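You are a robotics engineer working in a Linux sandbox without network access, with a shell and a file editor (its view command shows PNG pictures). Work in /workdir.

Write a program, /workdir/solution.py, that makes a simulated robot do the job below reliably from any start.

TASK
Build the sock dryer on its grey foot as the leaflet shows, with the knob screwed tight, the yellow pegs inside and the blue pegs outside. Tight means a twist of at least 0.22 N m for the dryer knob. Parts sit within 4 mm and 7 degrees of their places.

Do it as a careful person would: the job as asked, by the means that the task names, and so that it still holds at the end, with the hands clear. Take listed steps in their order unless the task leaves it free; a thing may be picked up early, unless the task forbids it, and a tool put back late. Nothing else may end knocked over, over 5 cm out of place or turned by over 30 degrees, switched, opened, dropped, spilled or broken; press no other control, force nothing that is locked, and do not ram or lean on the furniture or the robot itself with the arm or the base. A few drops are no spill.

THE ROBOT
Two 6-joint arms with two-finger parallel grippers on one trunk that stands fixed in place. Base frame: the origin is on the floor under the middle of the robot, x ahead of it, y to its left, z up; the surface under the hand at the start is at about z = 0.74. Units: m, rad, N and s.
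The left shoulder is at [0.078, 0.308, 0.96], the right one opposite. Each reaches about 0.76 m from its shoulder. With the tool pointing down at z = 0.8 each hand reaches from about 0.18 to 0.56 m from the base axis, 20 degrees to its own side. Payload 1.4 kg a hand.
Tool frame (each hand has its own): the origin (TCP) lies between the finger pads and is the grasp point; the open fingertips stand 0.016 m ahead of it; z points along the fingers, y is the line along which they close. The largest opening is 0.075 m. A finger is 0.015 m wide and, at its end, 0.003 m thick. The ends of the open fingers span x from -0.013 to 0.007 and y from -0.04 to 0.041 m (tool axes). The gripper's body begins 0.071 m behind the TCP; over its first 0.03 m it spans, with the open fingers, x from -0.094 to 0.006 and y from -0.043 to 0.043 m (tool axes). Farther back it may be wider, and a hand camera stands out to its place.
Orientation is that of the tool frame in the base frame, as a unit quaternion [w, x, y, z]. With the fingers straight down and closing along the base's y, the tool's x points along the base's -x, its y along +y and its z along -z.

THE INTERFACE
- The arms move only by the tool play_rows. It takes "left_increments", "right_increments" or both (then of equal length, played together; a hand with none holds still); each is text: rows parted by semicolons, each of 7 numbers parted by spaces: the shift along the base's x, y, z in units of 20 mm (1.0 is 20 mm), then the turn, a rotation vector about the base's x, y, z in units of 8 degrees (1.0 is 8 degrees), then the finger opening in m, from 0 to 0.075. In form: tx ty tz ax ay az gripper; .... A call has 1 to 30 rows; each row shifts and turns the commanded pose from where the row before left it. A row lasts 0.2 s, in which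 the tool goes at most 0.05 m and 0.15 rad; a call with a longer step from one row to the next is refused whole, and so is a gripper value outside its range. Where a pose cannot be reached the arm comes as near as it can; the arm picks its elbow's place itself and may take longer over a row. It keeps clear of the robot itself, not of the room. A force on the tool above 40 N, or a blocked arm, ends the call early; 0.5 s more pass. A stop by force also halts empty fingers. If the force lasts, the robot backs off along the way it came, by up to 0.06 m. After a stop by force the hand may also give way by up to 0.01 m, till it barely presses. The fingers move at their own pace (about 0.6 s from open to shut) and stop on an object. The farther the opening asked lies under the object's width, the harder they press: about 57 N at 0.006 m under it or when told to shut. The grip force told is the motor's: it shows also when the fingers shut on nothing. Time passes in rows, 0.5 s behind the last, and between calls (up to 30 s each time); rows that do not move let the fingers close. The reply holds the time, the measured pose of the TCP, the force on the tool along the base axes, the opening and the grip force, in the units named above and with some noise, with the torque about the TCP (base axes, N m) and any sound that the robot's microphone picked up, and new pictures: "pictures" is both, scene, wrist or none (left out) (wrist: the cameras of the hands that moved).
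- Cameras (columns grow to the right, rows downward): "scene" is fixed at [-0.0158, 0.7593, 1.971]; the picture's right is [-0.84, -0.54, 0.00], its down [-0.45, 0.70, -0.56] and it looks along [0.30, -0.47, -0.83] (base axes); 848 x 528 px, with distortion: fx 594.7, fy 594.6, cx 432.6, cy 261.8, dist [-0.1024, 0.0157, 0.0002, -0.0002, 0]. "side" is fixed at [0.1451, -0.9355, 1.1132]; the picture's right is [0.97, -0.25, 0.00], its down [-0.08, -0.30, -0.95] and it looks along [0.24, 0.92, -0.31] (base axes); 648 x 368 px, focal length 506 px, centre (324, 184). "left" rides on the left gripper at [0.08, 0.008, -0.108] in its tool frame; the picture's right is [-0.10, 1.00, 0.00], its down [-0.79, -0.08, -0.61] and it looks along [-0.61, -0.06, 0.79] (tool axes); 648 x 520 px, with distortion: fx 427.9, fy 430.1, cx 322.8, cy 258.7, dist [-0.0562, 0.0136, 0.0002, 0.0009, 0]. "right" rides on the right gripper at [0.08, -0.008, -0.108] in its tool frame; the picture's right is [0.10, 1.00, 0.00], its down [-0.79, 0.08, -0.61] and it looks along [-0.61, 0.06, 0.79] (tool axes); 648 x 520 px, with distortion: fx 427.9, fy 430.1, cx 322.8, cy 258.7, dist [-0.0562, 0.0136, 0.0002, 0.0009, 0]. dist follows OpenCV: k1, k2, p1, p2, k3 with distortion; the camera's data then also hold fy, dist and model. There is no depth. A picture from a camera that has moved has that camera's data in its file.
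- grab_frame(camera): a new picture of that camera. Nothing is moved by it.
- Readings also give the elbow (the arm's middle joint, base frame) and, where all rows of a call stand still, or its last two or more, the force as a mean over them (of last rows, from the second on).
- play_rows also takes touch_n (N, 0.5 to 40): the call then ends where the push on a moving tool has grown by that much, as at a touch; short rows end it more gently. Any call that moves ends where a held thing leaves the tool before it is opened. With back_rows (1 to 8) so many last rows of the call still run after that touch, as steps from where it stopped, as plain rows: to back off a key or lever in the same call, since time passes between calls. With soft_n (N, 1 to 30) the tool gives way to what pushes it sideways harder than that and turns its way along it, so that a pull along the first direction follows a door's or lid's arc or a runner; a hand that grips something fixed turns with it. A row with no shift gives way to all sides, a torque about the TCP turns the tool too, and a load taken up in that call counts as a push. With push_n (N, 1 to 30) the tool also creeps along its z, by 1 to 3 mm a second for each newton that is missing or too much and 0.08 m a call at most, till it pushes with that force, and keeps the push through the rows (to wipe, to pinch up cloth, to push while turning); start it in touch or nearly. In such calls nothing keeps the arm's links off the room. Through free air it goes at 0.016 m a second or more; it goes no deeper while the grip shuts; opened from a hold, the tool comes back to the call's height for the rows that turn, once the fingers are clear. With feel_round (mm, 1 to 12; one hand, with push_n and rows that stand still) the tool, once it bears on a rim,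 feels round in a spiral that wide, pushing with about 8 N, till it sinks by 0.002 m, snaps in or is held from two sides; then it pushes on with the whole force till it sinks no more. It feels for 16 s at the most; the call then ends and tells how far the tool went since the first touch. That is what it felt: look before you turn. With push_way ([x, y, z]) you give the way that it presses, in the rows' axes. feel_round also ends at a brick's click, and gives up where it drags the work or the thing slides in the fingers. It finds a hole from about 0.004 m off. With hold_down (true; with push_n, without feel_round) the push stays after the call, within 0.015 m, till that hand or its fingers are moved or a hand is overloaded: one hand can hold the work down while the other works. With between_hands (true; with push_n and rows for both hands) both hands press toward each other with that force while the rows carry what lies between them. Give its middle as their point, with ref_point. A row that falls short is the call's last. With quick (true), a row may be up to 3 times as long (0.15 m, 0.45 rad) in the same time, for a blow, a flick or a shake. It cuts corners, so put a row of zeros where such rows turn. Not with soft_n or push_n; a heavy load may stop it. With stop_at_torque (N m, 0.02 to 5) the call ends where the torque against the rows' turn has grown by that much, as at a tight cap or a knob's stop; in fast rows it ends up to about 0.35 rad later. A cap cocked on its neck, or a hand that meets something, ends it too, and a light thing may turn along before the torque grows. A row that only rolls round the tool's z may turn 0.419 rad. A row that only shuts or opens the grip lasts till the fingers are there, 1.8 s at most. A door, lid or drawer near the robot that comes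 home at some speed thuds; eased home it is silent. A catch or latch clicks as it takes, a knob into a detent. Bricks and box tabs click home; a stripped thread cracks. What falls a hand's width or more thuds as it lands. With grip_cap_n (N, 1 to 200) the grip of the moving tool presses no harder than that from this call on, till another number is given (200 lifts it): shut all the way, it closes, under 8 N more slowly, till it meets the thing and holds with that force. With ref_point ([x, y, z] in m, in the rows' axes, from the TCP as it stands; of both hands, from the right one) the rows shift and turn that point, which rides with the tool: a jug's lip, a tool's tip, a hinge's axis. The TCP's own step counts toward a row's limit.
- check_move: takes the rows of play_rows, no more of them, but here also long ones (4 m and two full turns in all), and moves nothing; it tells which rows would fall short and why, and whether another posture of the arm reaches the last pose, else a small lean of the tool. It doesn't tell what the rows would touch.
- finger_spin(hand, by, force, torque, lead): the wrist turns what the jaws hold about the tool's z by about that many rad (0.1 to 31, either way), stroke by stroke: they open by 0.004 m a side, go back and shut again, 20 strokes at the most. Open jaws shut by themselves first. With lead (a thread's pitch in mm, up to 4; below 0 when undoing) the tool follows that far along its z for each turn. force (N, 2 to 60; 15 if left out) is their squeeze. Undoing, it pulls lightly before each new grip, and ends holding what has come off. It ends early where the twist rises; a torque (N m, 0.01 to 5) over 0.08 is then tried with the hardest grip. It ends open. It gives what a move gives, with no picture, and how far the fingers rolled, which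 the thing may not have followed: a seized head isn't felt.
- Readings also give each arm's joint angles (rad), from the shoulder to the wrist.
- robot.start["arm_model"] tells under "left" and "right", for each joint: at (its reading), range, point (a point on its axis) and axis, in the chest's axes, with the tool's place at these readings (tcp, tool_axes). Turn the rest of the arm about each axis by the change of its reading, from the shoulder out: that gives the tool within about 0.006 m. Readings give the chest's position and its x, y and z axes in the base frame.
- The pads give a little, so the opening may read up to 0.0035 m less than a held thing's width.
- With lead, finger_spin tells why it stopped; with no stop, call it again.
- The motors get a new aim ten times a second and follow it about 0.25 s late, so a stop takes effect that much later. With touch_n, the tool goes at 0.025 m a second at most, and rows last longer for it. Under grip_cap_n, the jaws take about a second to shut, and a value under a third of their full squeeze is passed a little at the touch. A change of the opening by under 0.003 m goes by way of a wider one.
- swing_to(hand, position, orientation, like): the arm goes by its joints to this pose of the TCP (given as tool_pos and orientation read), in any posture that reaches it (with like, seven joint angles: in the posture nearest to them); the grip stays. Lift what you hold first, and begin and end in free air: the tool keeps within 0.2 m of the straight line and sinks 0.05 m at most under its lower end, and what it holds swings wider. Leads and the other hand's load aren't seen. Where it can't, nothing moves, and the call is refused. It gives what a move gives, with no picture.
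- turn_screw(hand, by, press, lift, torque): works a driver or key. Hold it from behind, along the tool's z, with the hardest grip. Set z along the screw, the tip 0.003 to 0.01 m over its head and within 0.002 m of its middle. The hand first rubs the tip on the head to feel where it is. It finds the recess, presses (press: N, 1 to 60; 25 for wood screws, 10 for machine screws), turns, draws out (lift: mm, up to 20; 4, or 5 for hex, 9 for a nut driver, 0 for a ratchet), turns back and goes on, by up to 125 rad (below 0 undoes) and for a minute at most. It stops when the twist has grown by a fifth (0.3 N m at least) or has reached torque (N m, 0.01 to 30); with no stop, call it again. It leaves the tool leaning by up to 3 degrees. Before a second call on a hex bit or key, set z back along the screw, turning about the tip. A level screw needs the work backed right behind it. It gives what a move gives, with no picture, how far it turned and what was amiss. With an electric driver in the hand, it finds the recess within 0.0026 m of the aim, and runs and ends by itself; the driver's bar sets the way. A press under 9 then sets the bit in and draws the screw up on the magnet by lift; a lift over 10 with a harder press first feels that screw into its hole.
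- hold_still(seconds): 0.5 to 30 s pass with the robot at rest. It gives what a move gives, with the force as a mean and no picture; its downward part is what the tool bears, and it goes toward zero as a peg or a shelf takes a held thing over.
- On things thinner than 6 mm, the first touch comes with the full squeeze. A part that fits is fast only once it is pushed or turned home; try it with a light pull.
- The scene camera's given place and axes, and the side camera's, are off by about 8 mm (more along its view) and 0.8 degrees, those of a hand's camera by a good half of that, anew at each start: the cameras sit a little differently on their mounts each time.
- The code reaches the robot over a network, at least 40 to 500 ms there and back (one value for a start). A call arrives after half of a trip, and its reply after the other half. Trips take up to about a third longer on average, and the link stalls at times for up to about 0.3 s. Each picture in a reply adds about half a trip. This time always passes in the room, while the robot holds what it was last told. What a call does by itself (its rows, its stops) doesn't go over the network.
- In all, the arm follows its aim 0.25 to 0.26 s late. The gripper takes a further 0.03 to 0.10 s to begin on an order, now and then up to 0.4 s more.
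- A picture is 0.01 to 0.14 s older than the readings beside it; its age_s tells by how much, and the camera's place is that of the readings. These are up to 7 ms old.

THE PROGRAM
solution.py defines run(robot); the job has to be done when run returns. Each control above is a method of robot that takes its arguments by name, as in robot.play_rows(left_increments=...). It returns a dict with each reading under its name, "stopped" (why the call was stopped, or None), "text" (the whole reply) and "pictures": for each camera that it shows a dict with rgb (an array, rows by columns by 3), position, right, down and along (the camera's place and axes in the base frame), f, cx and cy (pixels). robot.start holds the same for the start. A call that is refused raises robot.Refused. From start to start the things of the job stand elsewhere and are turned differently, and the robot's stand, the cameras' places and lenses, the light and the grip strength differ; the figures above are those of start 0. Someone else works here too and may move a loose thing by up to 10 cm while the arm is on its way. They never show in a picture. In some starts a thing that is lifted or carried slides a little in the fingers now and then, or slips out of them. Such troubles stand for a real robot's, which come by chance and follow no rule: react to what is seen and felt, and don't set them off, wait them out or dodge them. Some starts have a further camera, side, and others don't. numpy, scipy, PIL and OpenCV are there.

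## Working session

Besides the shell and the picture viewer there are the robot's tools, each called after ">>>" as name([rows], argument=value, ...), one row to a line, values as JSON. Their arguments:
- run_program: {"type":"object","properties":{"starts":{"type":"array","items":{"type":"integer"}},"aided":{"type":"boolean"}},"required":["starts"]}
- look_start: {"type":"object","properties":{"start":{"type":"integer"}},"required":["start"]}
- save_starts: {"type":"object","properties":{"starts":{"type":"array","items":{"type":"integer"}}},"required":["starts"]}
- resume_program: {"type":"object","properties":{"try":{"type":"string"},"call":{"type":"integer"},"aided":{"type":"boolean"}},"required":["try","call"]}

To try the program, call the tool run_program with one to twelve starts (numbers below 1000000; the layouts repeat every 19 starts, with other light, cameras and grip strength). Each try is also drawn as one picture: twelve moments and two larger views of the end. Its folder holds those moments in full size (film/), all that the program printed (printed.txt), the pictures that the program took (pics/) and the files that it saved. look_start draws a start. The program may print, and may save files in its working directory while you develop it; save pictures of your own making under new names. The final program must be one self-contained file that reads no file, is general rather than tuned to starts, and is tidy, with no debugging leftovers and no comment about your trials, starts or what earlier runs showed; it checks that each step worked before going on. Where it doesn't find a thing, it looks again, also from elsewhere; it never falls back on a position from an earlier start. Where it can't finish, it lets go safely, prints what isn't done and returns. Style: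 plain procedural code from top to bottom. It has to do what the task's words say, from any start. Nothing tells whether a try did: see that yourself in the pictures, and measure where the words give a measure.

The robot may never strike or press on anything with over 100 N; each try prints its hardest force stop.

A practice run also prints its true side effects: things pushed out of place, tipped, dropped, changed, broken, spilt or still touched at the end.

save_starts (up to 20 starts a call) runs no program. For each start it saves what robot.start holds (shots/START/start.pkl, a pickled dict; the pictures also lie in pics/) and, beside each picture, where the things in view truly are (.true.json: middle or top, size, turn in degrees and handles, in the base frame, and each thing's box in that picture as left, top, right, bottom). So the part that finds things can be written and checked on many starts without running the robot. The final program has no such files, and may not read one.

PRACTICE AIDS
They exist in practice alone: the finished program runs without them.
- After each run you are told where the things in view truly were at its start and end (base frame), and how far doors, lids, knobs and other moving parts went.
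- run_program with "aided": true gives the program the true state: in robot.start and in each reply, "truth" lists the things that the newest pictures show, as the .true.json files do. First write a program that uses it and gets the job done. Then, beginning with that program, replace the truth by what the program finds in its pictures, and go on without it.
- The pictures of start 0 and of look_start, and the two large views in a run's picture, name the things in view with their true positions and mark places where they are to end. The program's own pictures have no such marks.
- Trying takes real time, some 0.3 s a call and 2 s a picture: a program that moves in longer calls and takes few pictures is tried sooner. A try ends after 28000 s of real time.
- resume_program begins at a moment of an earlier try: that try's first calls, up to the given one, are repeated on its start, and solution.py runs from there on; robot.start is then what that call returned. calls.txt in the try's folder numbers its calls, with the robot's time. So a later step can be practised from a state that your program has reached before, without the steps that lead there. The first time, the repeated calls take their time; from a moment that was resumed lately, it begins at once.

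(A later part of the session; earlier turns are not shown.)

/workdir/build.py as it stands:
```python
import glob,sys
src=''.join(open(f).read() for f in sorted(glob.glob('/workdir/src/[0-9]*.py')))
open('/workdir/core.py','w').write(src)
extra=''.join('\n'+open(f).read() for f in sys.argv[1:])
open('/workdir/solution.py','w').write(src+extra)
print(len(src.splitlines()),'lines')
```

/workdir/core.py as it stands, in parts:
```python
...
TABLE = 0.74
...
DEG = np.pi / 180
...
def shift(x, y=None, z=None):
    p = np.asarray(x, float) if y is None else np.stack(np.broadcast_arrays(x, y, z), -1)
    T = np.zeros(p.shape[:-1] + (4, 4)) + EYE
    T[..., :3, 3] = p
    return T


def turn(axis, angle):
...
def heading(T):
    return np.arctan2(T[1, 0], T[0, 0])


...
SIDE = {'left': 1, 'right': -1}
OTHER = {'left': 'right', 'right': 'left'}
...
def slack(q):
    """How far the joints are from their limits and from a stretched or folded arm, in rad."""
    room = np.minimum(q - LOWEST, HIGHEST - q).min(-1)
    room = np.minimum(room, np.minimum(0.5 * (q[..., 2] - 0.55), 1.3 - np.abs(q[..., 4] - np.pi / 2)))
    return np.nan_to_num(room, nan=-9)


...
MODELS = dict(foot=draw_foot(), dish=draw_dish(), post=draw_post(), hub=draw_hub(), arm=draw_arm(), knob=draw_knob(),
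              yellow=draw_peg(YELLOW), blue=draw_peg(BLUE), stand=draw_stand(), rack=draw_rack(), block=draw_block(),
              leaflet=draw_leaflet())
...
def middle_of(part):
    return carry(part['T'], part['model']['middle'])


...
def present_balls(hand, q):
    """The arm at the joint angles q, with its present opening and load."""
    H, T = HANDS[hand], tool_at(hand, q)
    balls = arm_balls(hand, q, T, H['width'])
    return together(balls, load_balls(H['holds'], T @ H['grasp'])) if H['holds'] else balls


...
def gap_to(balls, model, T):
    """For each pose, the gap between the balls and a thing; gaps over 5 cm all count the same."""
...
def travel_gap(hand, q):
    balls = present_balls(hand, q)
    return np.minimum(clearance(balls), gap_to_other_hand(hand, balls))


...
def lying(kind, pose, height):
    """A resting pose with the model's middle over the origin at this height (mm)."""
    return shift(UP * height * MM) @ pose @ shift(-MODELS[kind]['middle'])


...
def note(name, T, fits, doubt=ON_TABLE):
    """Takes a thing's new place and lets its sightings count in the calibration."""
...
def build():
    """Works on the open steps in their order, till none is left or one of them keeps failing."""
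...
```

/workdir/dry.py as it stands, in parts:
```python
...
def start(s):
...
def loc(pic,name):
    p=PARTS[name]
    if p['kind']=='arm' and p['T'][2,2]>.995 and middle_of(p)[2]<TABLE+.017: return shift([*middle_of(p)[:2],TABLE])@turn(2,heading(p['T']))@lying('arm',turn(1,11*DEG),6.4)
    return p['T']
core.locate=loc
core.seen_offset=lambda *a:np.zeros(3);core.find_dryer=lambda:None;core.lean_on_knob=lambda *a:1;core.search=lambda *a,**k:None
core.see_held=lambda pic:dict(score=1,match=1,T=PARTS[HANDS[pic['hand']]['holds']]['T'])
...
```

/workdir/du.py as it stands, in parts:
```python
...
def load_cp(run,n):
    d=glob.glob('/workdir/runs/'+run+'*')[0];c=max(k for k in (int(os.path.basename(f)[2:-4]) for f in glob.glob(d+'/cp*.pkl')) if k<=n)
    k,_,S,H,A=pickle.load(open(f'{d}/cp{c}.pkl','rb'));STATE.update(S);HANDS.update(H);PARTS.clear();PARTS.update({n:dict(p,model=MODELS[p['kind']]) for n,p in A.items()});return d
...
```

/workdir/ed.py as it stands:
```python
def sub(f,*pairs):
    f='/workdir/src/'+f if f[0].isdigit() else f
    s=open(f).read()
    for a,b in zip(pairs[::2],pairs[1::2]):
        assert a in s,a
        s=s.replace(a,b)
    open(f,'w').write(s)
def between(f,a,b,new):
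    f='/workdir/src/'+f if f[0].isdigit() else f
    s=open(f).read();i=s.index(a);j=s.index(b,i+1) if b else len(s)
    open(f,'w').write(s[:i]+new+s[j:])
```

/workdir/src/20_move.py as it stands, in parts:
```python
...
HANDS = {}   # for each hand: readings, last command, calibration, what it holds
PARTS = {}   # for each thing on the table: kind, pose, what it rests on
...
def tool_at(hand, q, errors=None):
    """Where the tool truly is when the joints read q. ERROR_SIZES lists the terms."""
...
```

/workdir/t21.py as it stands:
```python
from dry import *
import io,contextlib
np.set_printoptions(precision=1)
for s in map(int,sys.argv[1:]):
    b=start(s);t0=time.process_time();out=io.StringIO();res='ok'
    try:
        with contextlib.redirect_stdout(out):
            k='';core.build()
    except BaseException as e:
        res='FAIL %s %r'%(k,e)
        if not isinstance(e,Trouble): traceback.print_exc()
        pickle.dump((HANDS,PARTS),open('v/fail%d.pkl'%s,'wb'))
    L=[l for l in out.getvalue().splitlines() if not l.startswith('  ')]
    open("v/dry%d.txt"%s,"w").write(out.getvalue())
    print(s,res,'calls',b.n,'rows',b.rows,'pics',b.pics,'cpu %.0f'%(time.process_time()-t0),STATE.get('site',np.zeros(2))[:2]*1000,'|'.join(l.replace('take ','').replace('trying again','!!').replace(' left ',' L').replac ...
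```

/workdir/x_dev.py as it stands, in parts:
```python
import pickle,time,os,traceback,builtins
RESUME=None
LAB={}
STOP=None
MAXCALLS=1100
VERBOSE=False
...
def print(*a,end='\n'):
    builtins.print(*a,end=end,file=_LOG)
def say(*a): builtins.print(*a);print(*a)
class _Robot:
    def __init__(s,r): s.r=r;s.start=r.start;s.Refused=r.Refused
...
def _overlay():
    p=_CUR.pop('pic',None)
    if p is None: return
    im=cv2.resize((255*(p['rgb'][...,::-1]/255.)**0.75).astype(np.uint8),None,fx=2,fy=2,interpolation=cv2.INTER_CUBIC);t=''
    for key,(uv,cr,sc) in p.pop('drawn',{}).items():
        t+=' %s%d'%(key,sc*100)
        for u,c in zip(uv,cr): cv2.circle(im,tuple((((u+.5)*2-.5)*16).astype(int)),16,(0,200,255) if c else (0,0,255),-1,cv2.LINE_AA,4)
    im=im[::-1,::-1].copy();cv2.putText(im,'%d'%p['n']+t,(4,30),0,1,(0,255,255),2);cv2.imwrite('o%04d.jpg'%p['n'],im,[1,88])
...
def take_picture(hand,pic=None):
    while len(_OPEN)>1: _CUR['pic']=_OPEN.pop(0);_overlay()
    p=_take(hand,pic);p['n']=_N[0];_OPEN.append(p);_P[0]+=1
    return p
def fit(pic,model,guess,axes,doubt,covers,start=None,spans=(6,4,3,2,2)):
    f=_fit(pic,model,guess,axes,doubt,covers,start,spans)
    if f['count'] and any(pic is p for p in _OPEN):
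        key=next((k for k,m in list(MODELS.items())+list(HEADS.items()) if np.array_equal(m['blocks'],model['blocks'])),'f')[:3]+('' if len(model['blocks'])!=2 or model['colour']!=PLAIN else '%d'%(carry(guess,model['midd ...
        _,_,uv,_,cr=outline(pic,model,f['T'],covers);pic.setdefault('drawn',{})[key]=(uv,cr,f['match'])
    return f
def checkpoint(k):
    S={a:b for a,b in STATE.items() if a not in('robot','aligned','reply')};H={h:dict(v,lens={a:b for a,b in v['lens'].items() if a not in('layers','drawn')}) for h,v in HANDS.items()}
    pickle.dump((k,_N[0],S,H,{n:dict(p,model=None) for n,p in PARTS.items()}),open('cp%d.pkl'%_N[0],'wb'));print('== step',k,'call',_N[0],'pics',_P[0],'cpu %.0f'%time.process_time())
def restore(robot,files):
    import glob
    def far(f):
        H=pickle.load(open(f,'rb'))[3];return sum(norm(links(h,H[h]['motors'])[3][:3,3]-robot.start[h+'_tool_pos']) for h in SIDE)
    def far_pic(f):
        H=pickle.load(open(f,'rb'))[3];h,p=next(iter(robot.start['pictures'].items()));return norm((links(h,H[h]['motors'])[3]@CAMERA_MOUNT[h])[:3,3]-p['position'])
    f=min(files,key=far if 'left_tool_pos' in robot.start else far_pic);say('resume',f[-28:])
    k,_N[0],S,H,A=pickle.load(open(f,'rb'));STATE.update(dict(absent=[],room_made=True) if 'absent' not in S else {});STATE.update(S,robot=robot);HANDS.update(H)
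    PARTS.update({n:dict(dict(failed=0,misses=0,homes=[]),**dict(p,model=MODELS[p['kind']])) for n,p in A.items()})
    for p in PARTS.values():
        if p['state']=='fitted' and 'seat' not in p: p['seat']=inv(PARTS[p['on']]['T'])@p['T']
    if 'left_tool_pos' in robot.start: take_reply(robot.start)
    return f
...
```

```bash
cd /workdir && python - <<'E'
from ed import *
between('x_dev.py','def restore(',None,'''_open=open_steps
def open_steps():
    s=_open();k=s[0][0] if s else 'end'
    if k!=_CUR.get('step') and 'lens' in HANDS['left']: _CUR['step']=k;checkpoint(k)
    if k==STOP: raise SystemExit('stop')
    return s
_run=run
def run(robot):
    try: _run(_Robot(robot))
    except BaseException as e:
        print(traceback.format_exc());say('ended:',repr(e)[:200])
    say('step',_CUR.get('step'),'calls',_N[0],'cpu %.0f'%time.process_time(),'troubles',_CUR.get('tr',0))
    while _OPEN: _CUR['pic']=_OPEN.pop(0);_overlay()
''')
sub('x_dev.py',"    builtins.print(*a,end=end,file=_LOG)\n","    builtins.print(*a,end=end,file=_LOG)\n    if a and str(a[0]).startswith('trying again'): _CUR['tr']=_CUR.get('tr',0)+1;builtins.print('  @%d'%_N[0],file=_LOG)\n",
"RESUME=None\nLAB={}\n","","MAXCALLS=1100","MAXCALLS=1400",
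"    im=cv2.resize((255*(p['rgb']","    pickle.dump(dict(pic={a:b for a,b in p.items() if a not in('layers','drawn','rgb','fits','snap')},fits=p.pop('fits',{}),snap=p.pop('snap',None)),open('f%04d.pkl'%p['n'],'wb'))\n    im=cv2.resize((255*(p['rgb']",
"_P[0]+=1\n","_P[0]+=1\n    p['snap']=({h:{a:b for a,b in v.items() if a not in('lens','prior')} for h,v in HANDS.items()},{n:dict(v,model=None,failed=0) for n,v in PARTS.items()})\n",
"pic.setdefault('drawn',{})[key]=(uv,cr,f['match'])","old=pic.setdefault('fits',{}).get(key)\n        if old is None or f['evidence']>old['evidence']:\n            pic.setdefault('drawn',{})[key]=(uv,cr,f['match']);pic['fits'][key]=dict(T=f['T'],guess=guess,axes=axes,doubt=doubt,cov=covers,match=f['match'],score=f['score'],count=f['count'],evidence=f['evidence'],n=len(model['edges']))",
"not in('layers','drawn')})","not in('layers','drawn','fits','snap')})")
sub('dry.py',"core.seen_offset=lambda *a:np.zeros(3)","core.lowest_seen=lambda *a:0","core.search=lambda *a,**k:None","core.search=lambda *a,**k:None;core.traceback=traceback")
sub('t21.py',"k='';core.build()","k='';core.build();res='ok' if not core.open_steps() else 'OPEN '+core.open_steps()[0][0]")
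E
cat >> du.py <<'E'
def load_shot(run,n,restore=True):
    """picture n of a run with the state at that time, and its best fits"""
    d=glob.glob('/workdir/runs/'+run+'*')[0];D=pickle.load(open(f'{d}/f{n:04d}.pkl','rb'))
    if restore:
        load_cp(run,max(n,15));H,A=D['snap']
        for h in SIDE: HANDS[h].update(H[h])
        PARTS.clear();PARTS.update({k:dict(p,model=MODELS[p['kind']]) for k,p in A.items()})
    G=[int(l.split()[0]) for l in open(d+'/texts.txt') if ' grab_frame ' in l[:20]]
    f=sorted(glob.glob(f'{d}/pics/*.png'),key=lambda f:int(os.path.basename(f).split('_')[0]))[G.index(n)-len(G)]
    return dict(D['pic'],rgb=np.array(Image.open(f))[...,:3]),D['fits']
E
python build.py x_dev.py; (python t21.py 0 2 4 6 > v/d1.txt &  python t21.py 1 3 9 11 > v/d2.txt; wait; cat v/d1.txt v/d2.txt | cut -c1-520); df -h /workdir | tail -1; du -sh runs
```

```text
2595 lines
0 ok calls 311 rows 2179 pics 111 cpu 33 [290.  20.] aside arm3 L0.5|dish L0.3||post L0.5||hub L0.7||arm0 R0.4||arm2 R0.5||arm1 L1.5||arm3 L3.4||knob L0.9||yellow0 R1.0||yellow1 R1.1||yellow6 R1.3||yellow7 R1.7||blue2 R1.0||blue3 R1.2||blue5 R1.6||blue4 R1.6|
2 ok calls 332 rows 2317 pics 114 cpu 55 [290.  20.] aside arm2 R0.5|aside knob L0.5|dish L0.3||post L0.5||hub L0.5||arm1 R0.6||arm0 R1.6||arm2 R1.7||arm3 R2.9|!!: no free way||knob L0.9||yellow0 R1.0||yellow1 R1.1||yellow6 R1.3||yellow7 R1.4||blue2 R1.0||blue3 R1.2||blue4 R1.4||blue5 R1.5|
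4 ok calls 338 rows 2394 pics 117 cpu 35 [290.  20.] aside arm1 L0.5|aside arm3 R0.6|dish L0.3||post L0.3||hub L0.7||arm2 R0.5||arm0 R1.3||arm1 L2.0||arm3 R1.5||knob L0.9||yellow0 R1.0||yellow1 R1.1||yellow6 R1.3||yellow7 R1.4||blue2 R1.0||blue3 R1.2||blue4 R1.4||blue5 R1.6|
6 ok calls 334 rows 2302 pics 114 cpu 40 [290.  30.] aside knob R0.5|aside arm1 R0.6|dish L0.3||post L0.7||hub L0.9||arm3 R0.5||arm0 R1.5||arm1 R1.2||arm2 R1.4||knob R0.9||yellow0 R1.0||yellow1 R1.1||yellow6 R1.4||yellow7 R1.8||blue2 R1.0||blue3 R1.2||blue4 R1.6||blue5 R1.7|
1 ok calls 316 rows 2242 pics 111 cpu 82 [290.  20.] aside arm3 L0.5|dish L0.3||post L0.5||hub L0.5||arm2 R0.5||arm0 L0.7|!!: no free way|arm0 L0.7|!!: no free way|arm0 L0.7||arm1 R2.1||arm3 L1.6||knob L0.9||yellow0 R1.0||yellow1 R1.1||yellow6 R1.3||yellow7 R1.4||blue2 R1.0||blue3 R1.2||blue5 R1.4||blue4 R1.6|
3 ok calls 302 rows 2115 pics 111 cpu 54 [290.   0.] dish L0.3||post L0.2||hub L1.1||arm1 L0.4||arm0 R2.0||arm2 L1.3||arm3 R2.4||knob L0.9||yellow1 R1.0||yellow0 R1.1||yellow6 R1.2||yellow7 R1.3||blue2 R1.0||blue3 R1.2||blue4 R1.4||blue5 R1.4|
9 ok calls 342 rows 2400 pics 117 cpu 294 [290.  20.] dish L0.3||post L0.2||hub L0.5||arm2 R0.5||arm0 R2.1||arm1 R1.4|!!: no free way|arm1 R1.1|!!: no free way|arm1 R1.2|!!: no free way|!!: no free way|arm1 R1.3|!!: no free way|!!: no free way|!!: no free way|!!: no free way|arm1 R1.4|!!: no free way||arm3 L2.1||knob L0.9||yellow0 R1.0||yellow1 R1.1||yellow6 R1.3||yellow7 R1.4||blue2 R1.0||blue3 R1.2||blue4 R1.6||blue5 R1.7|
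11 OPEN arm 4 calls 205 rows 1361 pics 68 cpu 60 [290.  20.] aside hub L0.5|!!: no free way|aside hub L0.5|aside knob R0.5|dish L0.3||post L0.2||hub L0.5||arm1 R0.4||arm2 R1.3||arm3 R1.3||aside arm0 R5.6|arm0 R1.4|!!: the arm0 lies otherwise than thought|arm0 R1.4|!!: the arm0 lies otherwise than thought|arm0 R1.4|!!: the arm0 lies otherwise than thought|arm0 R1.4|!!: the arm0 lies otherwise than thought|arm0 R1.4|!!: the arm0 lies otherwise than thought|arm0 R1.4|!!: the arm0 lies otherwise than thought|arm0 R1.4|
/dev/vda        252G  4.3G   77G   6% /
2.2G	runs
```

```bash
cd /workdir && python - <<'E'
from ed import *
sub('dry.py',"return shift([*middle_of(p)[:2],TABLE])@turn(2,heading(p['T']))@lying('arm',turn(1,11*DEG),6.4)","note(name,shift([*middle_of(p)[:2],TABLE])@turn(2,heading(p['T']))@lying('arm',turn(1,11*DEG),6.4),[])")
E
cat > t39.py <<'E'
from dry import *
import io,contextlib,copy
_r=core.route;C=[]
def route(hand,goal,margin):
    r=_r(hand,goal,margin)
    if r is None and margin<.006:
        C.append(({h:{a:copy.deepcopy(b) for a,b in v.items() if a!='lens'} for h,v in HANDS.items()},{n:dict(p,model=None) for n,p in PARTS.items()},hand,goal))
        if len(C)%3==0: raise SystemExit
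    return r
core.route=route
for s in map(int,sys.argv[1:]):
    b=start(s);n=len(C)
    try:
        with contextlib.redirect_stdout(io.StringIO()): core.build()
    except SystemExit: pass
    for H,A,hand,goal in C[n:]:
        for h in SIDE: HANDS[h].update(H[h])
        PARTS.clear();PARTS.update({k:dict(p,model=MODELS[p['kind']]) for k,p in A.items()})
        ends=np.array([HANDS[hand]['q'],goal]);print(s,hand,HANDS[hand]['holds'],HANDS[OTHER[hand]]['holds'],ends,travel_gap(hand,ends)*1000,tool_at(hand,ends)[:,:3,3]*1000,slack(ends),sep=' ')
        for q in ends: print('   ',sorted((round(float(gap_to(present_balls(hand,q),p['model'],p['T']))*1000),k) for k,p in PARTS.items() if p['state']!='held')[:4])
pickle.dump(C,open('v/routes%s.pkl'%sys.argv[1],'wb'))
E
python t39.py 9 11 > v/d1.txt & python t39.py 1 2 > v/d2.txt; wait; cat v/d1.txt v/d2.txt | tr -s ' ' | tr -d '\n' | sed 's/\([0-9]* \(left\|right\)\)/\n\1/g'
```

```text
9 right None None [[ 1.3 0.77 1.76 -0.49 2.06 -1.7 ] [-0.56 0.79 1.7 1.17 1.54 0.05]] [27.71 19.42] [[ 325.69 221.42 899.28] [ 271.22 -424.26 799.23]] [0.36 0.37] [(29, 'hub'), (43, 'arm0'), (50, 'arm1'), (50, 'arm2')] [(19, 'stand'), (32, 'arm1'), (42, 'blue3'), (50, 'arm0')]
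9 right None None [[ 1.3 0.77 1.76 -0.49 2.06 -1.7 ] [-0.55 0.51 2.08 0.9 1.55 0.06]] [27.71 29.3 ] [[ 325.69 221.42 899.28] [ 237.5 -400.65 803.5 ]] [0.36 0.63] [(29, 'hub'), (43, 'arm0'), (50, 'arm1'), (50, 'arm2')] [(29, 'arm1'), (50, 'arm0'), (50, 'arm2'), (50, 'arm3')]
9 right arm1 None [[-0.54 0.47 2.16 0.86 1.55 0.06] [ 1.2 0.59 1.59 0.12 2.19 0.9 ]] [40. 32.16] [[ 224.89 -391.82 801.22] [ 324.69 191.67 915.5 ]] [0.67 0.52] [(50, 'arm0'), (50, 'arm2'), (50, 'arm3'), (50, 'block')] [(50, 'arm0'), (50, 'arm2'), (50, 'arm3'), (50, 'block')]
11 left hub None [[ 0.88 0.43 2.05 0.66 1.57 -0.13] [-0.25 0.71 1.6 0.83 1.57 0.09]] [32.76 35. ] [[244. 85. 804. ] [419.36 387.76 799. ]] [0.75 0.52] [(47, 'dish'), (50, 'arm0'), (50, 'arm1'), (50, 'arm2')] [(50, 'arm0'), (50, 'arm1'), (50, 'arm2'), (50, 'arm3')]
1 left None None [[-0.71 0.05 1.81 1.28 1.57 -0.1 ] [ 1.16 0.85 1.32 0.55 1.25 -0.62]] [46. 12.65] [[ 240. 460. 970. ] [ 239.17 -188.01 813.17]] [0.26 0.38] [(50, 'arm0'), (50, 'arm1'), (50, 'arm2'), (50, 'arm3')] [(13, 'arm2'), (24, 'arm0'), (33, 'rack'), (50, 'arm1')]
1 left None None [[-0.71 0.05 1.81 1.28 1.57 -0.1 ] [ 1.16 0.85 1.32 0.55 1.25 -0.62]] [46. 12.65] [[ 240. 460. 970. ] [ 239.17 -188.01 813.17]] [0.26 0.38] [(50, 'arm0'), (50, 'arm1'), (50, 'arm2'), (50, 'arm3')] [(13, 'arm2'), (24, 'arm0'), (33, 'rack'), (50, 'arm1')]
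2 right arm3 None [[0.48 0.44 2.04 0.66 1.57 0.71] [0.74 0.42 1.7 0.09 0.46 0.52]] [24.85 30.89] [[ 309.17 -136.32 802. ] [ 281.62 120.08 1020.42]] [0.75 0.18] [(25, 'arm2'), (27, 'dish'), (50, 'arm0'), (50, 'arm1')] [(31, 'arm2'), (36, 'arm0'), (40, 'post'), (41, 'hub')]
```

```bash
cd /workdir && ls && wc -l src/*.py && cat src/40_room.py
```

```text
__pycache__
build.py
cal1.pkl
cal1.py
cal1.txt
cal2.py
cal3.pkl
cal3.py
cal4.pkl
cal4.py
col1.py
core.py
cover.py
d1.txt
d2.txt
dev.py
dry.py
dry.txt
du.py
e1.py
e2.py
e3.py
e4.py
ed.py
eng.py
fr1.py
fr2.py
geo.py
kin.py
lg.py
log.txt
models.py
ov.py
p.prof
pics
runs
sheet.py
shots
solution.py
src
src_018
start0
t1.pkl
t1.py
t10.py
t11.py
t12.py
t13.py
t14.pkl
t14.py
t15.py
t16.py
t17.py
t18.py
t19.py
t2.py
t20.py
t21.py
t22.py
t23.py
t24.py
t3.py
t30.py
t31.py
t32.py
t33.py
t34.py
t35.py
t36.py
t37.py
t38.py
t39.py
t4.py
t5.py
t6.py
t7.py
t8.pkl
t8.py
t9.py
texts.txt
tools_list.py
util.py
v
x_dev.py
x_lab.py
x_play.py
x_survey.py
   157 src/10_geom.py
   207 src/15_models.py
   204 src/20_move.py
   242 src/30_vision.py
    86 src/35_calibrate.py
   184 src/40_room.py
   361 src/50_find.py
   223 src/60_plan.py
   581 src/70_handle.py
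   350 src/80_job.py
  2595 total


# ---------------------------------------------------------------- keeping clear of things
# The hand and what it holds are balls (x, y, z, radius); all else is blocks.

FINGER_ROWS = [(14.5, -5.5, 5, 1.5), (9, -10.5, 4.3, 2), (2, -15, 3.7, 2.6), (-6, -22, 3, 3.3), (-15, -29, 2, 4.5),
               (-26, -38, 0, 6.8), (-39, -52, -3, 9.5), (-54, -74, -6, 12.5)]
FINGER_BALLS = [(x, s * r, z, r) for s in (1, -1) for z, a, b, r in FINGER_ROWS for x in np.linspace(a, b, 4)]
BODY_BALLS = [(x, y, -75, 15) for x in (-74, -54, -34, -14) for y in (-36, -12, 12, 36)]
BODY_BALLS += [(-44, 0, -112, 48), (-44, 0, -165, 46), (82, 0, -118, 24), (48, 0, -118, 18), (17, 0, -113, 20)]
HAND_BALLS = np.array(FINGER_BALLS + BODY_BALLS) * MM
FINGER_SIDES = np.r_[np.sign(HAND_BALLS[:len(FINGER_BALLS), 1]), np.zeros(len(BODY_BALLS))]
FOREARM_BALLS = np.outer(np.linspace(0, 1, 6), [-0.06, 0, 0.245])
MOTOR_BALLS = np.array([(-0.072, 0, 0.078), (-0.068, 0, 0.04), (-0.035, 0, 0.035)])
ABOVE_GRIPPER = slice(len(HAND_BALLS) - 5, None)
# the table, the wall, the robot's plate, column and shoulders, and the neighbours' things to the left and right
ROOM = np.array([(500, 0, 600, 1500, 500, 740), (1040, 0, 200, 1500, 500, 1800), np.add(TRUNK, (0, 0, 6, 0, 0, 0)), (0, 0, 60, 0, 800, 1800),
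                 (60, 300, 55, 0, 800, 1000), (60, -300, 55, 0, 800, 1000), (500, 950, 600, 300, 500, 800),
                 (500, -910, 600, 300, 500, 840)]) * MM
HOME = {hand: pointing([0.24, 0.46 * s, 0.97], 35 * DEG * s, 0) for hand, s in SIDE.items()}


def stuffing(model):
    """Balls that fill a model."""
    if 'balls' not in model:
        balls = []
        for x, y, hx, hy, z0, z1 in model['blocks']:
            half = np.array([hx, hy if hy > 0 else hx, (z1 - z0) / 2])
            r = min(half.min(), 0.008)
            pitch = max(1.5 * r, 0.17 * min(half[:2]))
            grid = np.stack(np.meshgrid(*[np.linspace(r - h, h - r, int(np.ceil(2 * (h - r) / pitch - 0.2)) + 1)
                                          for h in half]), -1).reshape(-1, 3)
            if hy <= 0:
                out = norm(grid[:, :2])
                grid = (grid * np.c_[np.tile(np.minimum(1, (hx - r) / (out + 1e-9))[:, None], 2), np.ones(len(out))])[out >= -hy]
            balls.append(np.c_[grid + [x, y, (z0 + z1) / 2], np.full(len(grid), r)])
        model['balls'] = np.vstack(balls)
    return model['balls']


def gripper_balls(T, opening):
    """Centres and radii of the gripper's balls at the tool poses T."""
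    spread = np.multiply.outer(np.asarray(opening) / 2, FINGER_SIDES)[..., None] * [0, 1, 0]
    return carry(T, HAND_BALLS[:, :3] + spread), HAND_BALLS[:, 3]


def load_balls(name, T):
    balls = stuffing(PARTS[name]['model'])
    return carry(T, balls[:, :3]), balls[:, 3]


def together(*sets):
    return np.concatenate([s[0] for s in sets], -2), np.concatenate([s[1] for s in sets])


def arm_balls(hand, q, T, opening):
    _, fore, wrist, _ = links(hand, q)
    return together(gripper_balls(T, opening), (carry(fore, FOREARM_BALLS), np.full(len(FOREARM_BALLS), 0.05)),
                    (carry(wrist, MOTOR_BALLS), np.full(len(MOTOR_BALLS), 0.037)))


def present_balls(hand, q):
    """The arm at the joint angles q, with its present opening and load."""
    H, T = HANDS[hand], tool_at(hand, q)
    balls = arm_balls(hand, q, T, H['width'])
    return together(balls, load_balls(H['holds'], T @ H['grasp'])) if H['holds'] else balls


def block_distance(blocks, points):
    best = np.full(points.shape[:-1], 9.0)
    for x, y, hx, hy, z0, z1 in blocks:
        dx, dy, c = points[..., 0] - x, points[..., 1] - y, np.abs(points[..., 2] - (z0 + z1) / 2) - (z1 - z0) / 2
        if hy > 0:
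            a, b = np.abs(dx) - hx, np.abs(dy) - hy
        else:
            a = np.hypot(dx, dy) - hx
            b = -hy - hx - a if hy < 0 else a * 0 - 1
        outside = np.sqrt(np.maximum(a, 0) ** 2 + np.maximum(b, 0) ** 2 + np.maximum(c, 0) ** 2)
        best = np.minimum(best, outside + np.minimum(np.maximum(np.maximum(a, b), c), 0))
    return best


def gap_to(balls, model, T):
    """For each pose, the gap between the balls and a thing; gaps over 5 cm all count the same."""
    centres, radii = balls
    gaps = np.full(centres.shape[:-1], 0.05)
    near = ((centres - carry(T, model['middle'])) ** 2).sum(-1) < (model['size'] + 0.05 + radii) ** 2
    if near.any():
        gaps[near] = block_distance(model['blocks'], carry(inv(T), centres[near])) - np.broadcast_to(radii, near.shape)[near]
    return np.minimum(gaps.min(-1), 0.05)


def gap_between(balls, others):
    """The same for two sets of balls."""
    (a, ra), (b, rb) = balls, others
    square = (a * a).sum(-1)[..., :, None] + (b * b).sum(-1)[..., None, :] - 2 * a @ np.swapaxes(b, -1, -2)
    return np.minimum((np.sqrt(np.maximum(square, 0)) - ra[:, None] - rb).min((-1, -2)), 0.05)


def clearance(balls, ignore=(), room=ROOM):
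    gaps = [gap_to(balls, part['model'], part['T']) for name, part in PARTS.items()
            if name not in ignore and part['state'] != 'held']
    return np.min(gaps + [(block_distance(room, balls[0]) - balls[1]).min(-1, initial=0.05)], 0)


def gap_to_other_hand(hand, balls):
    """The robot wants more room between its own arms than the balls say."""
    return gap_between(balls, present_balls(OTHER[hand], HANDS[OTHER[hand]]['q'])) - 0.004


def travel_gap(hand, q):
    balls = present_balls(hand, q)
    return np.minimum(clearance(balls), gap_to_other_hand(hand, balls))


def route(hand, goal, margin):
    """Corners of a free joint path to the goal, from a road map whose edges are checked when needed."""
    ends = np.array([HANDS[hand]['q'], goal])
    end_gaps, end_places = travel_gap(hand, ends), tool_at(hand, ends)[:, :3, 3]

    def free(q):
        away = norm(tool_at(hand, q)[:, None, :3, 3] - end_places)
        return travel_gap(hand, q) >= np.minimum(margin, (end_gaps - 0.0015 + 8 * margin * away).min(1))

    def open_way(a, b):
        return free(np.linspace(a, b, int(np.abs((b - a) * JOINT_REACH).sum() / 0.014) + 3)).all()

    if open_way(*ends):
        return list(ends)
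    random = STATE['random']
    nodes = ends[0] + np.clip(random.uniform(-0.3, 1.3, (260, 1)), 0, 1) * (ends[1] - ends[0])
    nodes += random.normal(size=(260, 6)) * [0.3, 0.3, 0.3, 0.35, 0.2, 0.2] * random.uniform(0.1, 1.6, (260, 1))
    nodes = nodes[slack(nodes) > 0.04]
    nodes = np.vstack([ends, nodes[free(nodes)]])
    lengths = norm((nodes[:, None] - nodes) * JOINT_REACH) + 0.04
    passed = set()
    for _ in range(250):
        total, before = dijkstra(lengths, indices=1, return_predecessors=True)
        if total[0] > 50:
            return None
        way = [0]
        while way[-1] != 1:
            way.append(before[way[-1]])
        for a, b in zip(way, way[1:]):
            if (a, b) not in passed and not open_way(nodes[a], nodes[b]):
                lengths[a, b] = lengths[b, a] = 99
                break
            passed.add((a, b))
        else:
            return list(nodes[way])
    return None


def travel(hand, T, may_park=True):
    """Takes the tool to the pose T by a free way; an idle hand that is in the way is parked first."""
    goal, other = joints_for(hand, T), OTHER[hand]
    if slack(goal) < 0:
        raise Trouble('out of reach')
    may_park = may_park and not HANDS[other]['holds'] and not parked(other)
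    corners = None
    if not may_park or gap_to_other_hand(hand, present_balls(hand, goal)) > 0.012:
        corners = route(hand, goal, 0.022)
    if corners is None and may_park:
        park(other)
    for margin in (0.022, 0.012, 0.005):
        corners = corners or route(hand, goal, margin)
    if corners is None:
        raise Trouble('no free way')
    legs = [paced(hand, leg, 0.026 if HANDS[hand]['holds'] else 0.036) for leg in zip(corners, corners[1:])]
    stopped = follow({hand: np.vstack([np.vstack([leg, leg[-1]]) for leg in legs])})
    if stopped:
        raise Trouble('stopped on the way: %s' % stopped)


def parked(hand):
    return norm(tool(hand)[:3, 3] - HOME[hand][:3, 3]) < 0.03


def park(hand):
    if not parked(hand):
        travel(hand, HOME[hand], may_park=False)


JOINT_REACH = np.array([0.45, 0.45, 0.4, 0.3, 0.22, 0.12])
```

```bash
cd /workdir && cat src/10_geom.py src/20_move.py
```

```text
"""Builds the sock dryer: dish, post, hub, arms, knob, yellow pegs, blue pegs.

Parts are found with the hand cameras by fitting edge models to the pictures.
Poses are 4x4 matrices in the base frame, in metres; the part drawings are in millimetres.
"""
import itertools

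import cv2
import numpy as np
from scipy.sparse.csgraph import dijkstra
from scipy.spatial import ConvexHull

cv2.setNumThreads(1)

TABLE = 0.74
MM = 0.001
DEG = np.pi / 180
UP = np.array([0, 0, 1.0])
NONE = np.zeros(3)
EYE = np.eye(4)


class Trouble(Exception):
    """A step did not work out; the caller may try it another way."""


# ---------------------------------------------------------------- poses

def norm(v):
    return np.linalg.norm(v, axis=-1)


def unit(v):
    v = np.asarray(v, float)
    return v / np.maximum(norm(v), 1e-12)[..., None]


def shift(x, y=None, z=None):
    p = np.asarray(x, float) if y is None else np.stack(np.broadcast_arrays(x, y, z), -1)
    T = np.zeros(p.shape[:-1] + (4, 4)) + EYE
    T[..., :3, 3] = p
    return T


def turn(axis, angle):
    T = np.zeros(np.shape(angle) + (4, 4)) + EYE
    i, j = (axis + 1) % 3, (axis + 2) % 3
    T[..., i, i] = T[..., j, j] = np.cos(angle)
    T[..., j, i] = np.sin(angle)
    T[..., i, j] = -np.sin(angle)
    return T


def frame(x_axis, y_axis, z_axis, origin):
    T = np.eye(4)
    T[:3] = np.array([x_axis, y_axis, z_axis, origin]).T
    return T


def inv(T):
    out = np.zeros(T.shape) + EYE
    out[..., :3, :3] = np.swapaxes(T[..., :3, :3], -1, -2)
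    out[..., :3, 3:] = -out[..., :3, :3] @ T[..., :3, 3:]
    return out


def carry(T, points):
    """Points given in the frame T, in T's parent frame."""
    points = np.asarray(points, float)
    origin = T[..., None, :3, 3] if points.ndim > 1 else T[..., :3, 3]
    return points @ np.swapaxes(T[..., :3, :3], -1, -2) + origin


def delta(x):
    """The pose with the shift x[:3] and the rotation vector x[3:]."""
    T = np.eye(4)
    T[:3, :3] = cv2.Rodrigues(np.array(x[3:6], float))[0]
    T[:3, 3] = x[:3]
    return T


def twist(T):
    """The reverse of delta."""
    R = T[:3, :3]
    v = 0.5 * np.array([R[2, 1] - R[1, 2], R[0, 2] - R[2, 0], R[1, 0] - R[0, 1]])
    sine, cosine = norm(v), 0.5 * (np.trace(R) - 1)
    if cosine < -0.9:
        return np.r_[T[:3, 3], cv2.Rodrigues(np.ascontiguousarray(R))[0].ravel()]
    return np.r_[T[:3, 3], v * (np.arctan2(sine, cosine) / sine if sine > 1e-9 else 1)]


def blend(A, B, share):
    """The pose that lies this share of the way from A to B."""
    return A @ delta(share * twist(inv(A) @ B))


def heading(T):
    return np.arctan2(T[1, 0], T[0, 0])


def wrap(angle, period=2 * np.pi):
    return (angle + period / 2) % period - period / 2


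def pointing(position, yaw, lean):
    """A tool pose with the fingers down, leaning toward the direction yaw."""
    return shift(position) @ turn(2, yaw) @ turn(1, np.pi - np.asarray(lean))


# ---------------------------------------------------------------- the robot's arms

SIDE = {'left': 1, 'right': -1}
OTHER = {'left': 'right', 'right': 'left'}
LOWEST = np.array([-2.583, -1.536, 0.035, -1.536, 0.035, -2.059])
HIGHEST = np.array([3.019, 2.059, 3.054, 1.536, 3.107, 2.059])
WRIST_TO_TCP = shift(0.0444, 0, 0.1661)


def shoulder(hand):
    return np.array([0.06, 0.3 * SIDE[hand], 0.96])


def links(hand, q):
    """Frames of the upper arm, forearm, wrist link and tool at the joint angles q."""
    s = SIDE[hand]
    upper = shift(shoulder(hand)) @ turn(2, -s * q[..., 0]) @ shift([0.02, 0, 0]) @ turn(1, q[..., 1])
    fore = upper @ shift([0, 0, 0.264]) @ turn(1, q[..., 2])
    wrist = fore @ shift([-0.06, 0, 0.245]) @ turn(1, q[..., 3])
    tool = wrist @ shift([0, 0, 0.0741]) @ turn(0, -s * (q[..., 4] - np.pi / 2)) @ turn(2, -s * q[..., 5])
    return upper, fore, wrist, tool @ WRIST_TO_TCP


def joints(hand, T):
    """Joint angles for the tool poses T; NaN where the arm is too short."""
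    s = SIDE[hand]
    w = carry(T, -WRIST_TO_TCP[:3, 3]) - shoulder(hand)
    swing = np.arctan2(w[..., 1], w[..., 0])
    L = turn(2, -swing) @ T
    pitch = np.arctan2(L[..., 0, 2], L[..., 2, 2]) % (2 * np.pi)
    tilt = -np.arcsin(np.clip(L[..., 1, 2], -1, 1))
    M = turn(0, -tilt) @ turn(1, -pitch) @ L
    u = np.hypot(w[..., 0], w[..., 1]) - 0.02 - 0.0741 * np.sin(pitch)
    v = w[..., 2] - 0.0741 * np.cos(pitch)
    a, b = 0.264, np.hypot(0.245, 0.06)
    cosine = (u * u + v * v - a * a - b * b) / (2 * a * b)
    bend = np.arccos(np.where(np.abs(cosine) < 1, cosine, np.nan))
    q2 = np.arctan2(u, v) - np.arctan2(b * np.sin(bend), a + b * cosine)
    q3 = bend + np.arctan2(0.06, 0.245)
    roll = np.arctan2(M[..., 1, 0], M[..., 0, 0])
    return np.stack([-s * swing, q2, q3, pitch - q2 - q3, np.pi / 2 - s * tilt, -s * roll], -1)


def slack(q):
    """How far the joints are from their limits and from a stretched or folded arm, in rad."""
    room = np.minimum(q - LOWEST, HIGHEST - q).min(-1)
    room = np.minimum(room, np.minimum(0.5 * (q[..., 2] - 0.55), 1.3 - np.abs(q[..., 4] - np.pi / 2)))
    return np.nan_to_num(room, nan=-9)


# ---------------------------------------------------------------- moving the hands

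OPEN = 0.075
PLAY = 0.0032
STICTION = np.array([4.5e-3 + PLAY, 9e-3, 8e-3, 7e-3, 7e-3, 6.5e-3])
STIFFNESS = np.array([80, 80, 80, 10, 10, 10.0])
MID_POSTURE = np.array([0.3, 0.3, 1.7, 1.1, 1.57, 0])
# joint zeros, joint gains, joint terms that only turn the tool, tool shift and turn, base shift and turn
ERROR_SIZES = np.repeat([0.015, 0.012, 0.02, 0.002, 0.02, 0.002, 0.01], [6, 6, 6, 3, 3, 3, 3])
CAMERA_MOUNT = {'left': delta([0.0797, 0.0078, -0.1070, -0.4966, -0.5471, 1.6008]),
                'right': delta([0.0799, -0.0076, -0.1077, -0.5338, -0.4835, 1.4153])}

STATE = {}   # the robot and its last reply
HANDS = {}   # for each hand: readings, last command, calibration, what it holds
PARTS = {}   # for each thing on the table: kind, pose, what it rests on


def read_pose(reply, hand):
    w, *v = reply[hand + '_orientation']
    return delta(np.r_[reply[hand + '_tool_pos'], 2 * np.arctan2(norm(v), w) * unit(v)])


def tool_at(hand, q, errors=None):
    """Where the tool truly is when the joints read q. ERROR_SIZES lists the terms."""
    e = HANDS[hand]['errors'] if errors is None else errors
    q = q + e[:6] + e[6:12] * (q - MID_POSTURE)
    T, turned = links(hand, np.array([q, q + e[12:18]]))[3]
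    base = delta(e[24:30])
    T[..., :3, :3] = base[:3, :3] @ turned[..., :3, :3]
    T[..., :3, 3] += base[:3, 3]
    return T @ delta(e[18:24])


def joints_for(hand, T, rounds=3):
    """What the joints read when the tool truly is at T."""
    read = T @ inv(tool(hand)) @ links(hand, HANDS[hand]['q'])[3]
    for _ in range(rounds - 1):
        read = read @ inv(tool_at(hand, joints(hand, read))) @ T
    return joints(hand, read)


def tool(hand):
    return tool_at(hand, HANDS[hand]['q'])


def take_reading(hand, read):
    """The first joint has play: the arm follows its motor only once that is taken up."""
    H = HANDS[hand]
    H['motors'] = read
    H['q'] = np.r_[np.clip(H['turned_at'], read[0] - PLAY, read[0] + PLAY), read[1:]]
    H['turned_at'] = H['q'][0]
    if H['holds']:
        PARTS[H['holds']]['T'] = tool(hand) @ H['grasp']


def take_reply(reply):
    STATE['reply'] = reply
    for hand, H in HANDS.items():
        read = joints(hand, read_pose(reply, hand))
        take_reading(hand, read if np.isfinite(read).all() else np.delete(reply[hand + '_joint angles'], 2))
        H['width'] = reply[hand + '_gripper_width']


def set_up(robot):
    PARTS.clear()
    STATE.clear()
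    STATE.update(robot=robot, sightings=[], absent=[], lost_at=np.array([0.35, 0, 0]), random=np.random.default_rng(1))
    for hand in SIDE:
        HANDS[hand] = dict(sent=read_pose(robot.start, hand), sag=np.array([1, -2.5, -2.5, 0, 1, 1]) * 1e-3,
                           turned_at=robot.start[hand + '_joint angles'][0], errors=np.zeros(len(ERROR_SIZES)),
                           mount=CAMERA_MOUNT[hand], opening=OPEN, holds=None, place=None)
    take_reply(robot.start)


def commands(hand, path, idle):
    """Poses to command so that the sticky joints follow the path, and each joint's last direction."""
    H = HANDS[hand]
    lead = np.zeros(6) if idle else (joints(hand, H['sent']) - H['q'] - H['sag']) / STICTION
    lead = np.clip(np.nan_to_num(lead), -1, 1)
    aims = []
    for before, q in zip([H['q'], *path], path):
        lead = np.clip(lead + (q - before) / 1e-3, -1, 1)
        aims.append(q + H['sag'] + STICTION * lead)
    return links(hand, np.clip(aims, LOWEST + 0.005, HIGHEST - 0.005))[3], lead


def rows_between(poses, openings):
    steps = [np.r_[b[:3, 3] - a[:3, 3], twist(b @ inv(a))[3:]] for a, b in zip(poses, poses[1:])]
    return np.c_[np.array(steps) / np.repeat([0.02, 8 * DEG], 3), openings]


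def send(poses, **options):
    """Plays the commanded poses of one or both hands; returns why the robot stopped, or None."""
    tables = {h: rows_between([HANDS[h]['sent'], *P], [HANDS[h]['opening']] * len(P)) for h, P in poses.items()}
    size = np.max([np.maximum(norm(t[:, :3]) / 2.4, norm(t[:, 3:6]) / 1.05) for t in tables.values()], 0)
    pieces = size.astype(int) + 1
    for t in tables.values():
        t[:, :6] /= pieces[:, None]
    tables = {h: np.repeat(t, pieces, 0) for h, t in tables.items()}
    for first in range(0, pieces.sum(), 30):
        rows = {h + '_increments': ';'.join(' '.join('%.5f' % v for v in row) for row in t[first:first + 30])
                for h, t in tables.items()}
        reply = STATE['robot'].play_rows(pictures='none', **rows, **options)
        take_reply(reply)
        stopped = reply['stopped'] or 'out of reach' in reply['text'] and 'the arm fell short'
        for hand, t in tables.items():
            H = HANDS[hand]
            for row in t[first:first + 30]:
                H['sent'] = shift(H['sent'][:3, 3] + 0.02 * row[:3]) @ delta(np.r_[0, 0, 0, 8 * DEG * row[3:6]]) @ shift(-H['sent'][:3, 3]) @ H['sent']
            if stopped:
                H['sent'] = read_pose(reply, hand) if reply['stopped'] else links(hand, H['q'] + H['sag'])[3]
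        for hand, H in HANDS.items():
            if has_slipped(hand):
                raise Trouble('the %s slipped out of the %s hand' % (H['holds'], hand))
        if stopped:
            return stopped
    return None


def has_slipped(hand):
    H = HANDS[hand]
    return H['holds'] and H['opening'] == 0 and H['width'] < H['held_width'] - 0.005


def follow(paths, free=True, **options):
    """Follows joint paths, one row a point. In free air it learns how far the joints sag."""
    count = max(len(path) for path in paths.values())
    plans = {h: commands(h, [*path, *[path[-1]] * (count - len(path))], False) for h, path in paths.items()}
    for hand, path in paths.items():
        swing = np.r_[HANDS[hand]['q'][0], np.array(path)[:, 0]]
        moving = np.nonzero(np.abs(np.diff(swing)) > 1e-6)[0]
        turns = np.nonzero(np.diff(np.sign(np.diff(swing)[moving])))[0]
        HANDS[hand]['turned_at'] = swing[moving[turns[-1] + 1] if len(turns) else 0]
    stopped = send({h: plan[0] for h, plan in plans.items()}, **options)
    if free and not stopped:
        for hand, (_, lead) in plans.items():
            miss = np.clip(paths[hand][-1] - HANDS[hand]['q'], -0.015, 0.015)
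            HANDS[hand]['sag'] = np.clip(HANDS[hand]['sag'] + 0.5 * miss * (np.abs(lead) > 0.9), -0.035, 0.035)
    return stopped


def paced(hand, corners, step=0.035):
    """A joint path through the corners, in rows that start and end gently."""
    corners = np.array(corners)
    fine = np.vstack([np.linspace(a, b, 8, endpoint=False) for a, b in zip(corners, corners[1:])] + [corners[-1]])
    moves = rows_between(links(hand, fine)[3], np.zeros(len(fine) - 1))
    cost = np.max([norm(moves[:, :3]) * 0.02 / step, norm(moves[:, 3:6]) * 1.15,
                   np.abs(np.diff(fine, axis=0)).max(1) / 0.16], 0)
    clock = np.r_[0, np.cumsum(cost + 1e-9)]
    rows = int(clock[-1]) + 3
    speed = np.minimum(np.minimum(np.arange(rows) + 1, 0.6 * (rows - np.arange(rows))), 2.0)
    times = np.cumsum(speed) / speed.sum() * clock[-1]
    return np.array([np.interp(times, clock, fine[:, j]) for j in range(6)]).T


def straight(hand, goal, start=None, step=0.01):
    """Joint angles along the straight line to the goal."""
    start = tool(hand) if start is None else start
    way = twist(inv(start) @ goal)
    count = int(max(norm(way[:3]) / step, norm(way[3:]) / 0.08)) + 1
    return joints_for(hand, np.array([start @ delta(way * s) for s in np.linspace(0, 1, count + 1)]))


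def slide_to(hand, goal, step=0.012, free=True):
    """Moves the tool along a straight line."""
    path = straight(hand, goal)
    if slack(path[1:]).min() < -0.02:
        raise Trouble('out of reach')
    return follow({hand: paced(hand, path, step)}, free)


def settle(hand, goal, within=0.7 * MM, tip=(0, 0, 0), tries=4):
    """Nudges the tool till the point tip (tool frame) is where the goal puts it."""
    for _ in range(tries):
        now = tool(hand)
        if norm(carry(now, tip) - carry(goal, tip)) < within and norm(twist(inv(now) @ goal)[3:]) < 0.6 * DEG:
            return
        path = straight(hand, goal, step=0.004)[1:]
        if slack(path).min() < -0.02:
            raise Trouble('out of reach')
        if follow({hand: [*path, path[-1]]}):
            return


def lead_for(hand, force, point):
    """How far the aims must lead the soft joints for the tool to push at that point with this force."""
    T = tool_at(hand, HANDS[hand]['q'] + np.vstack([np.zeros(6), np.eye(6) * 1e-5]))
    moves = carry(T[1:] @ inv(T[0]), point) - point
    return moves @ force / 1e-5 / STIFFNESS


def relax(hand, opening=None):
    """Takes the arm's push off whatever it touches; then sets the fingers, if an opening is given."""
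    rest = commands(hand, [HANDS[hand]['q']], True)[0]
    send({hand: rest})
    if opening is not None:
        fingers(hand, opening)


def fingers(hand, opening, **options):
    HANDS[hand]['opening'] = float(np.clip(opening, 0, OPEN))
    send({hand: [HANDS[hand]['sent']]}, **options)
```

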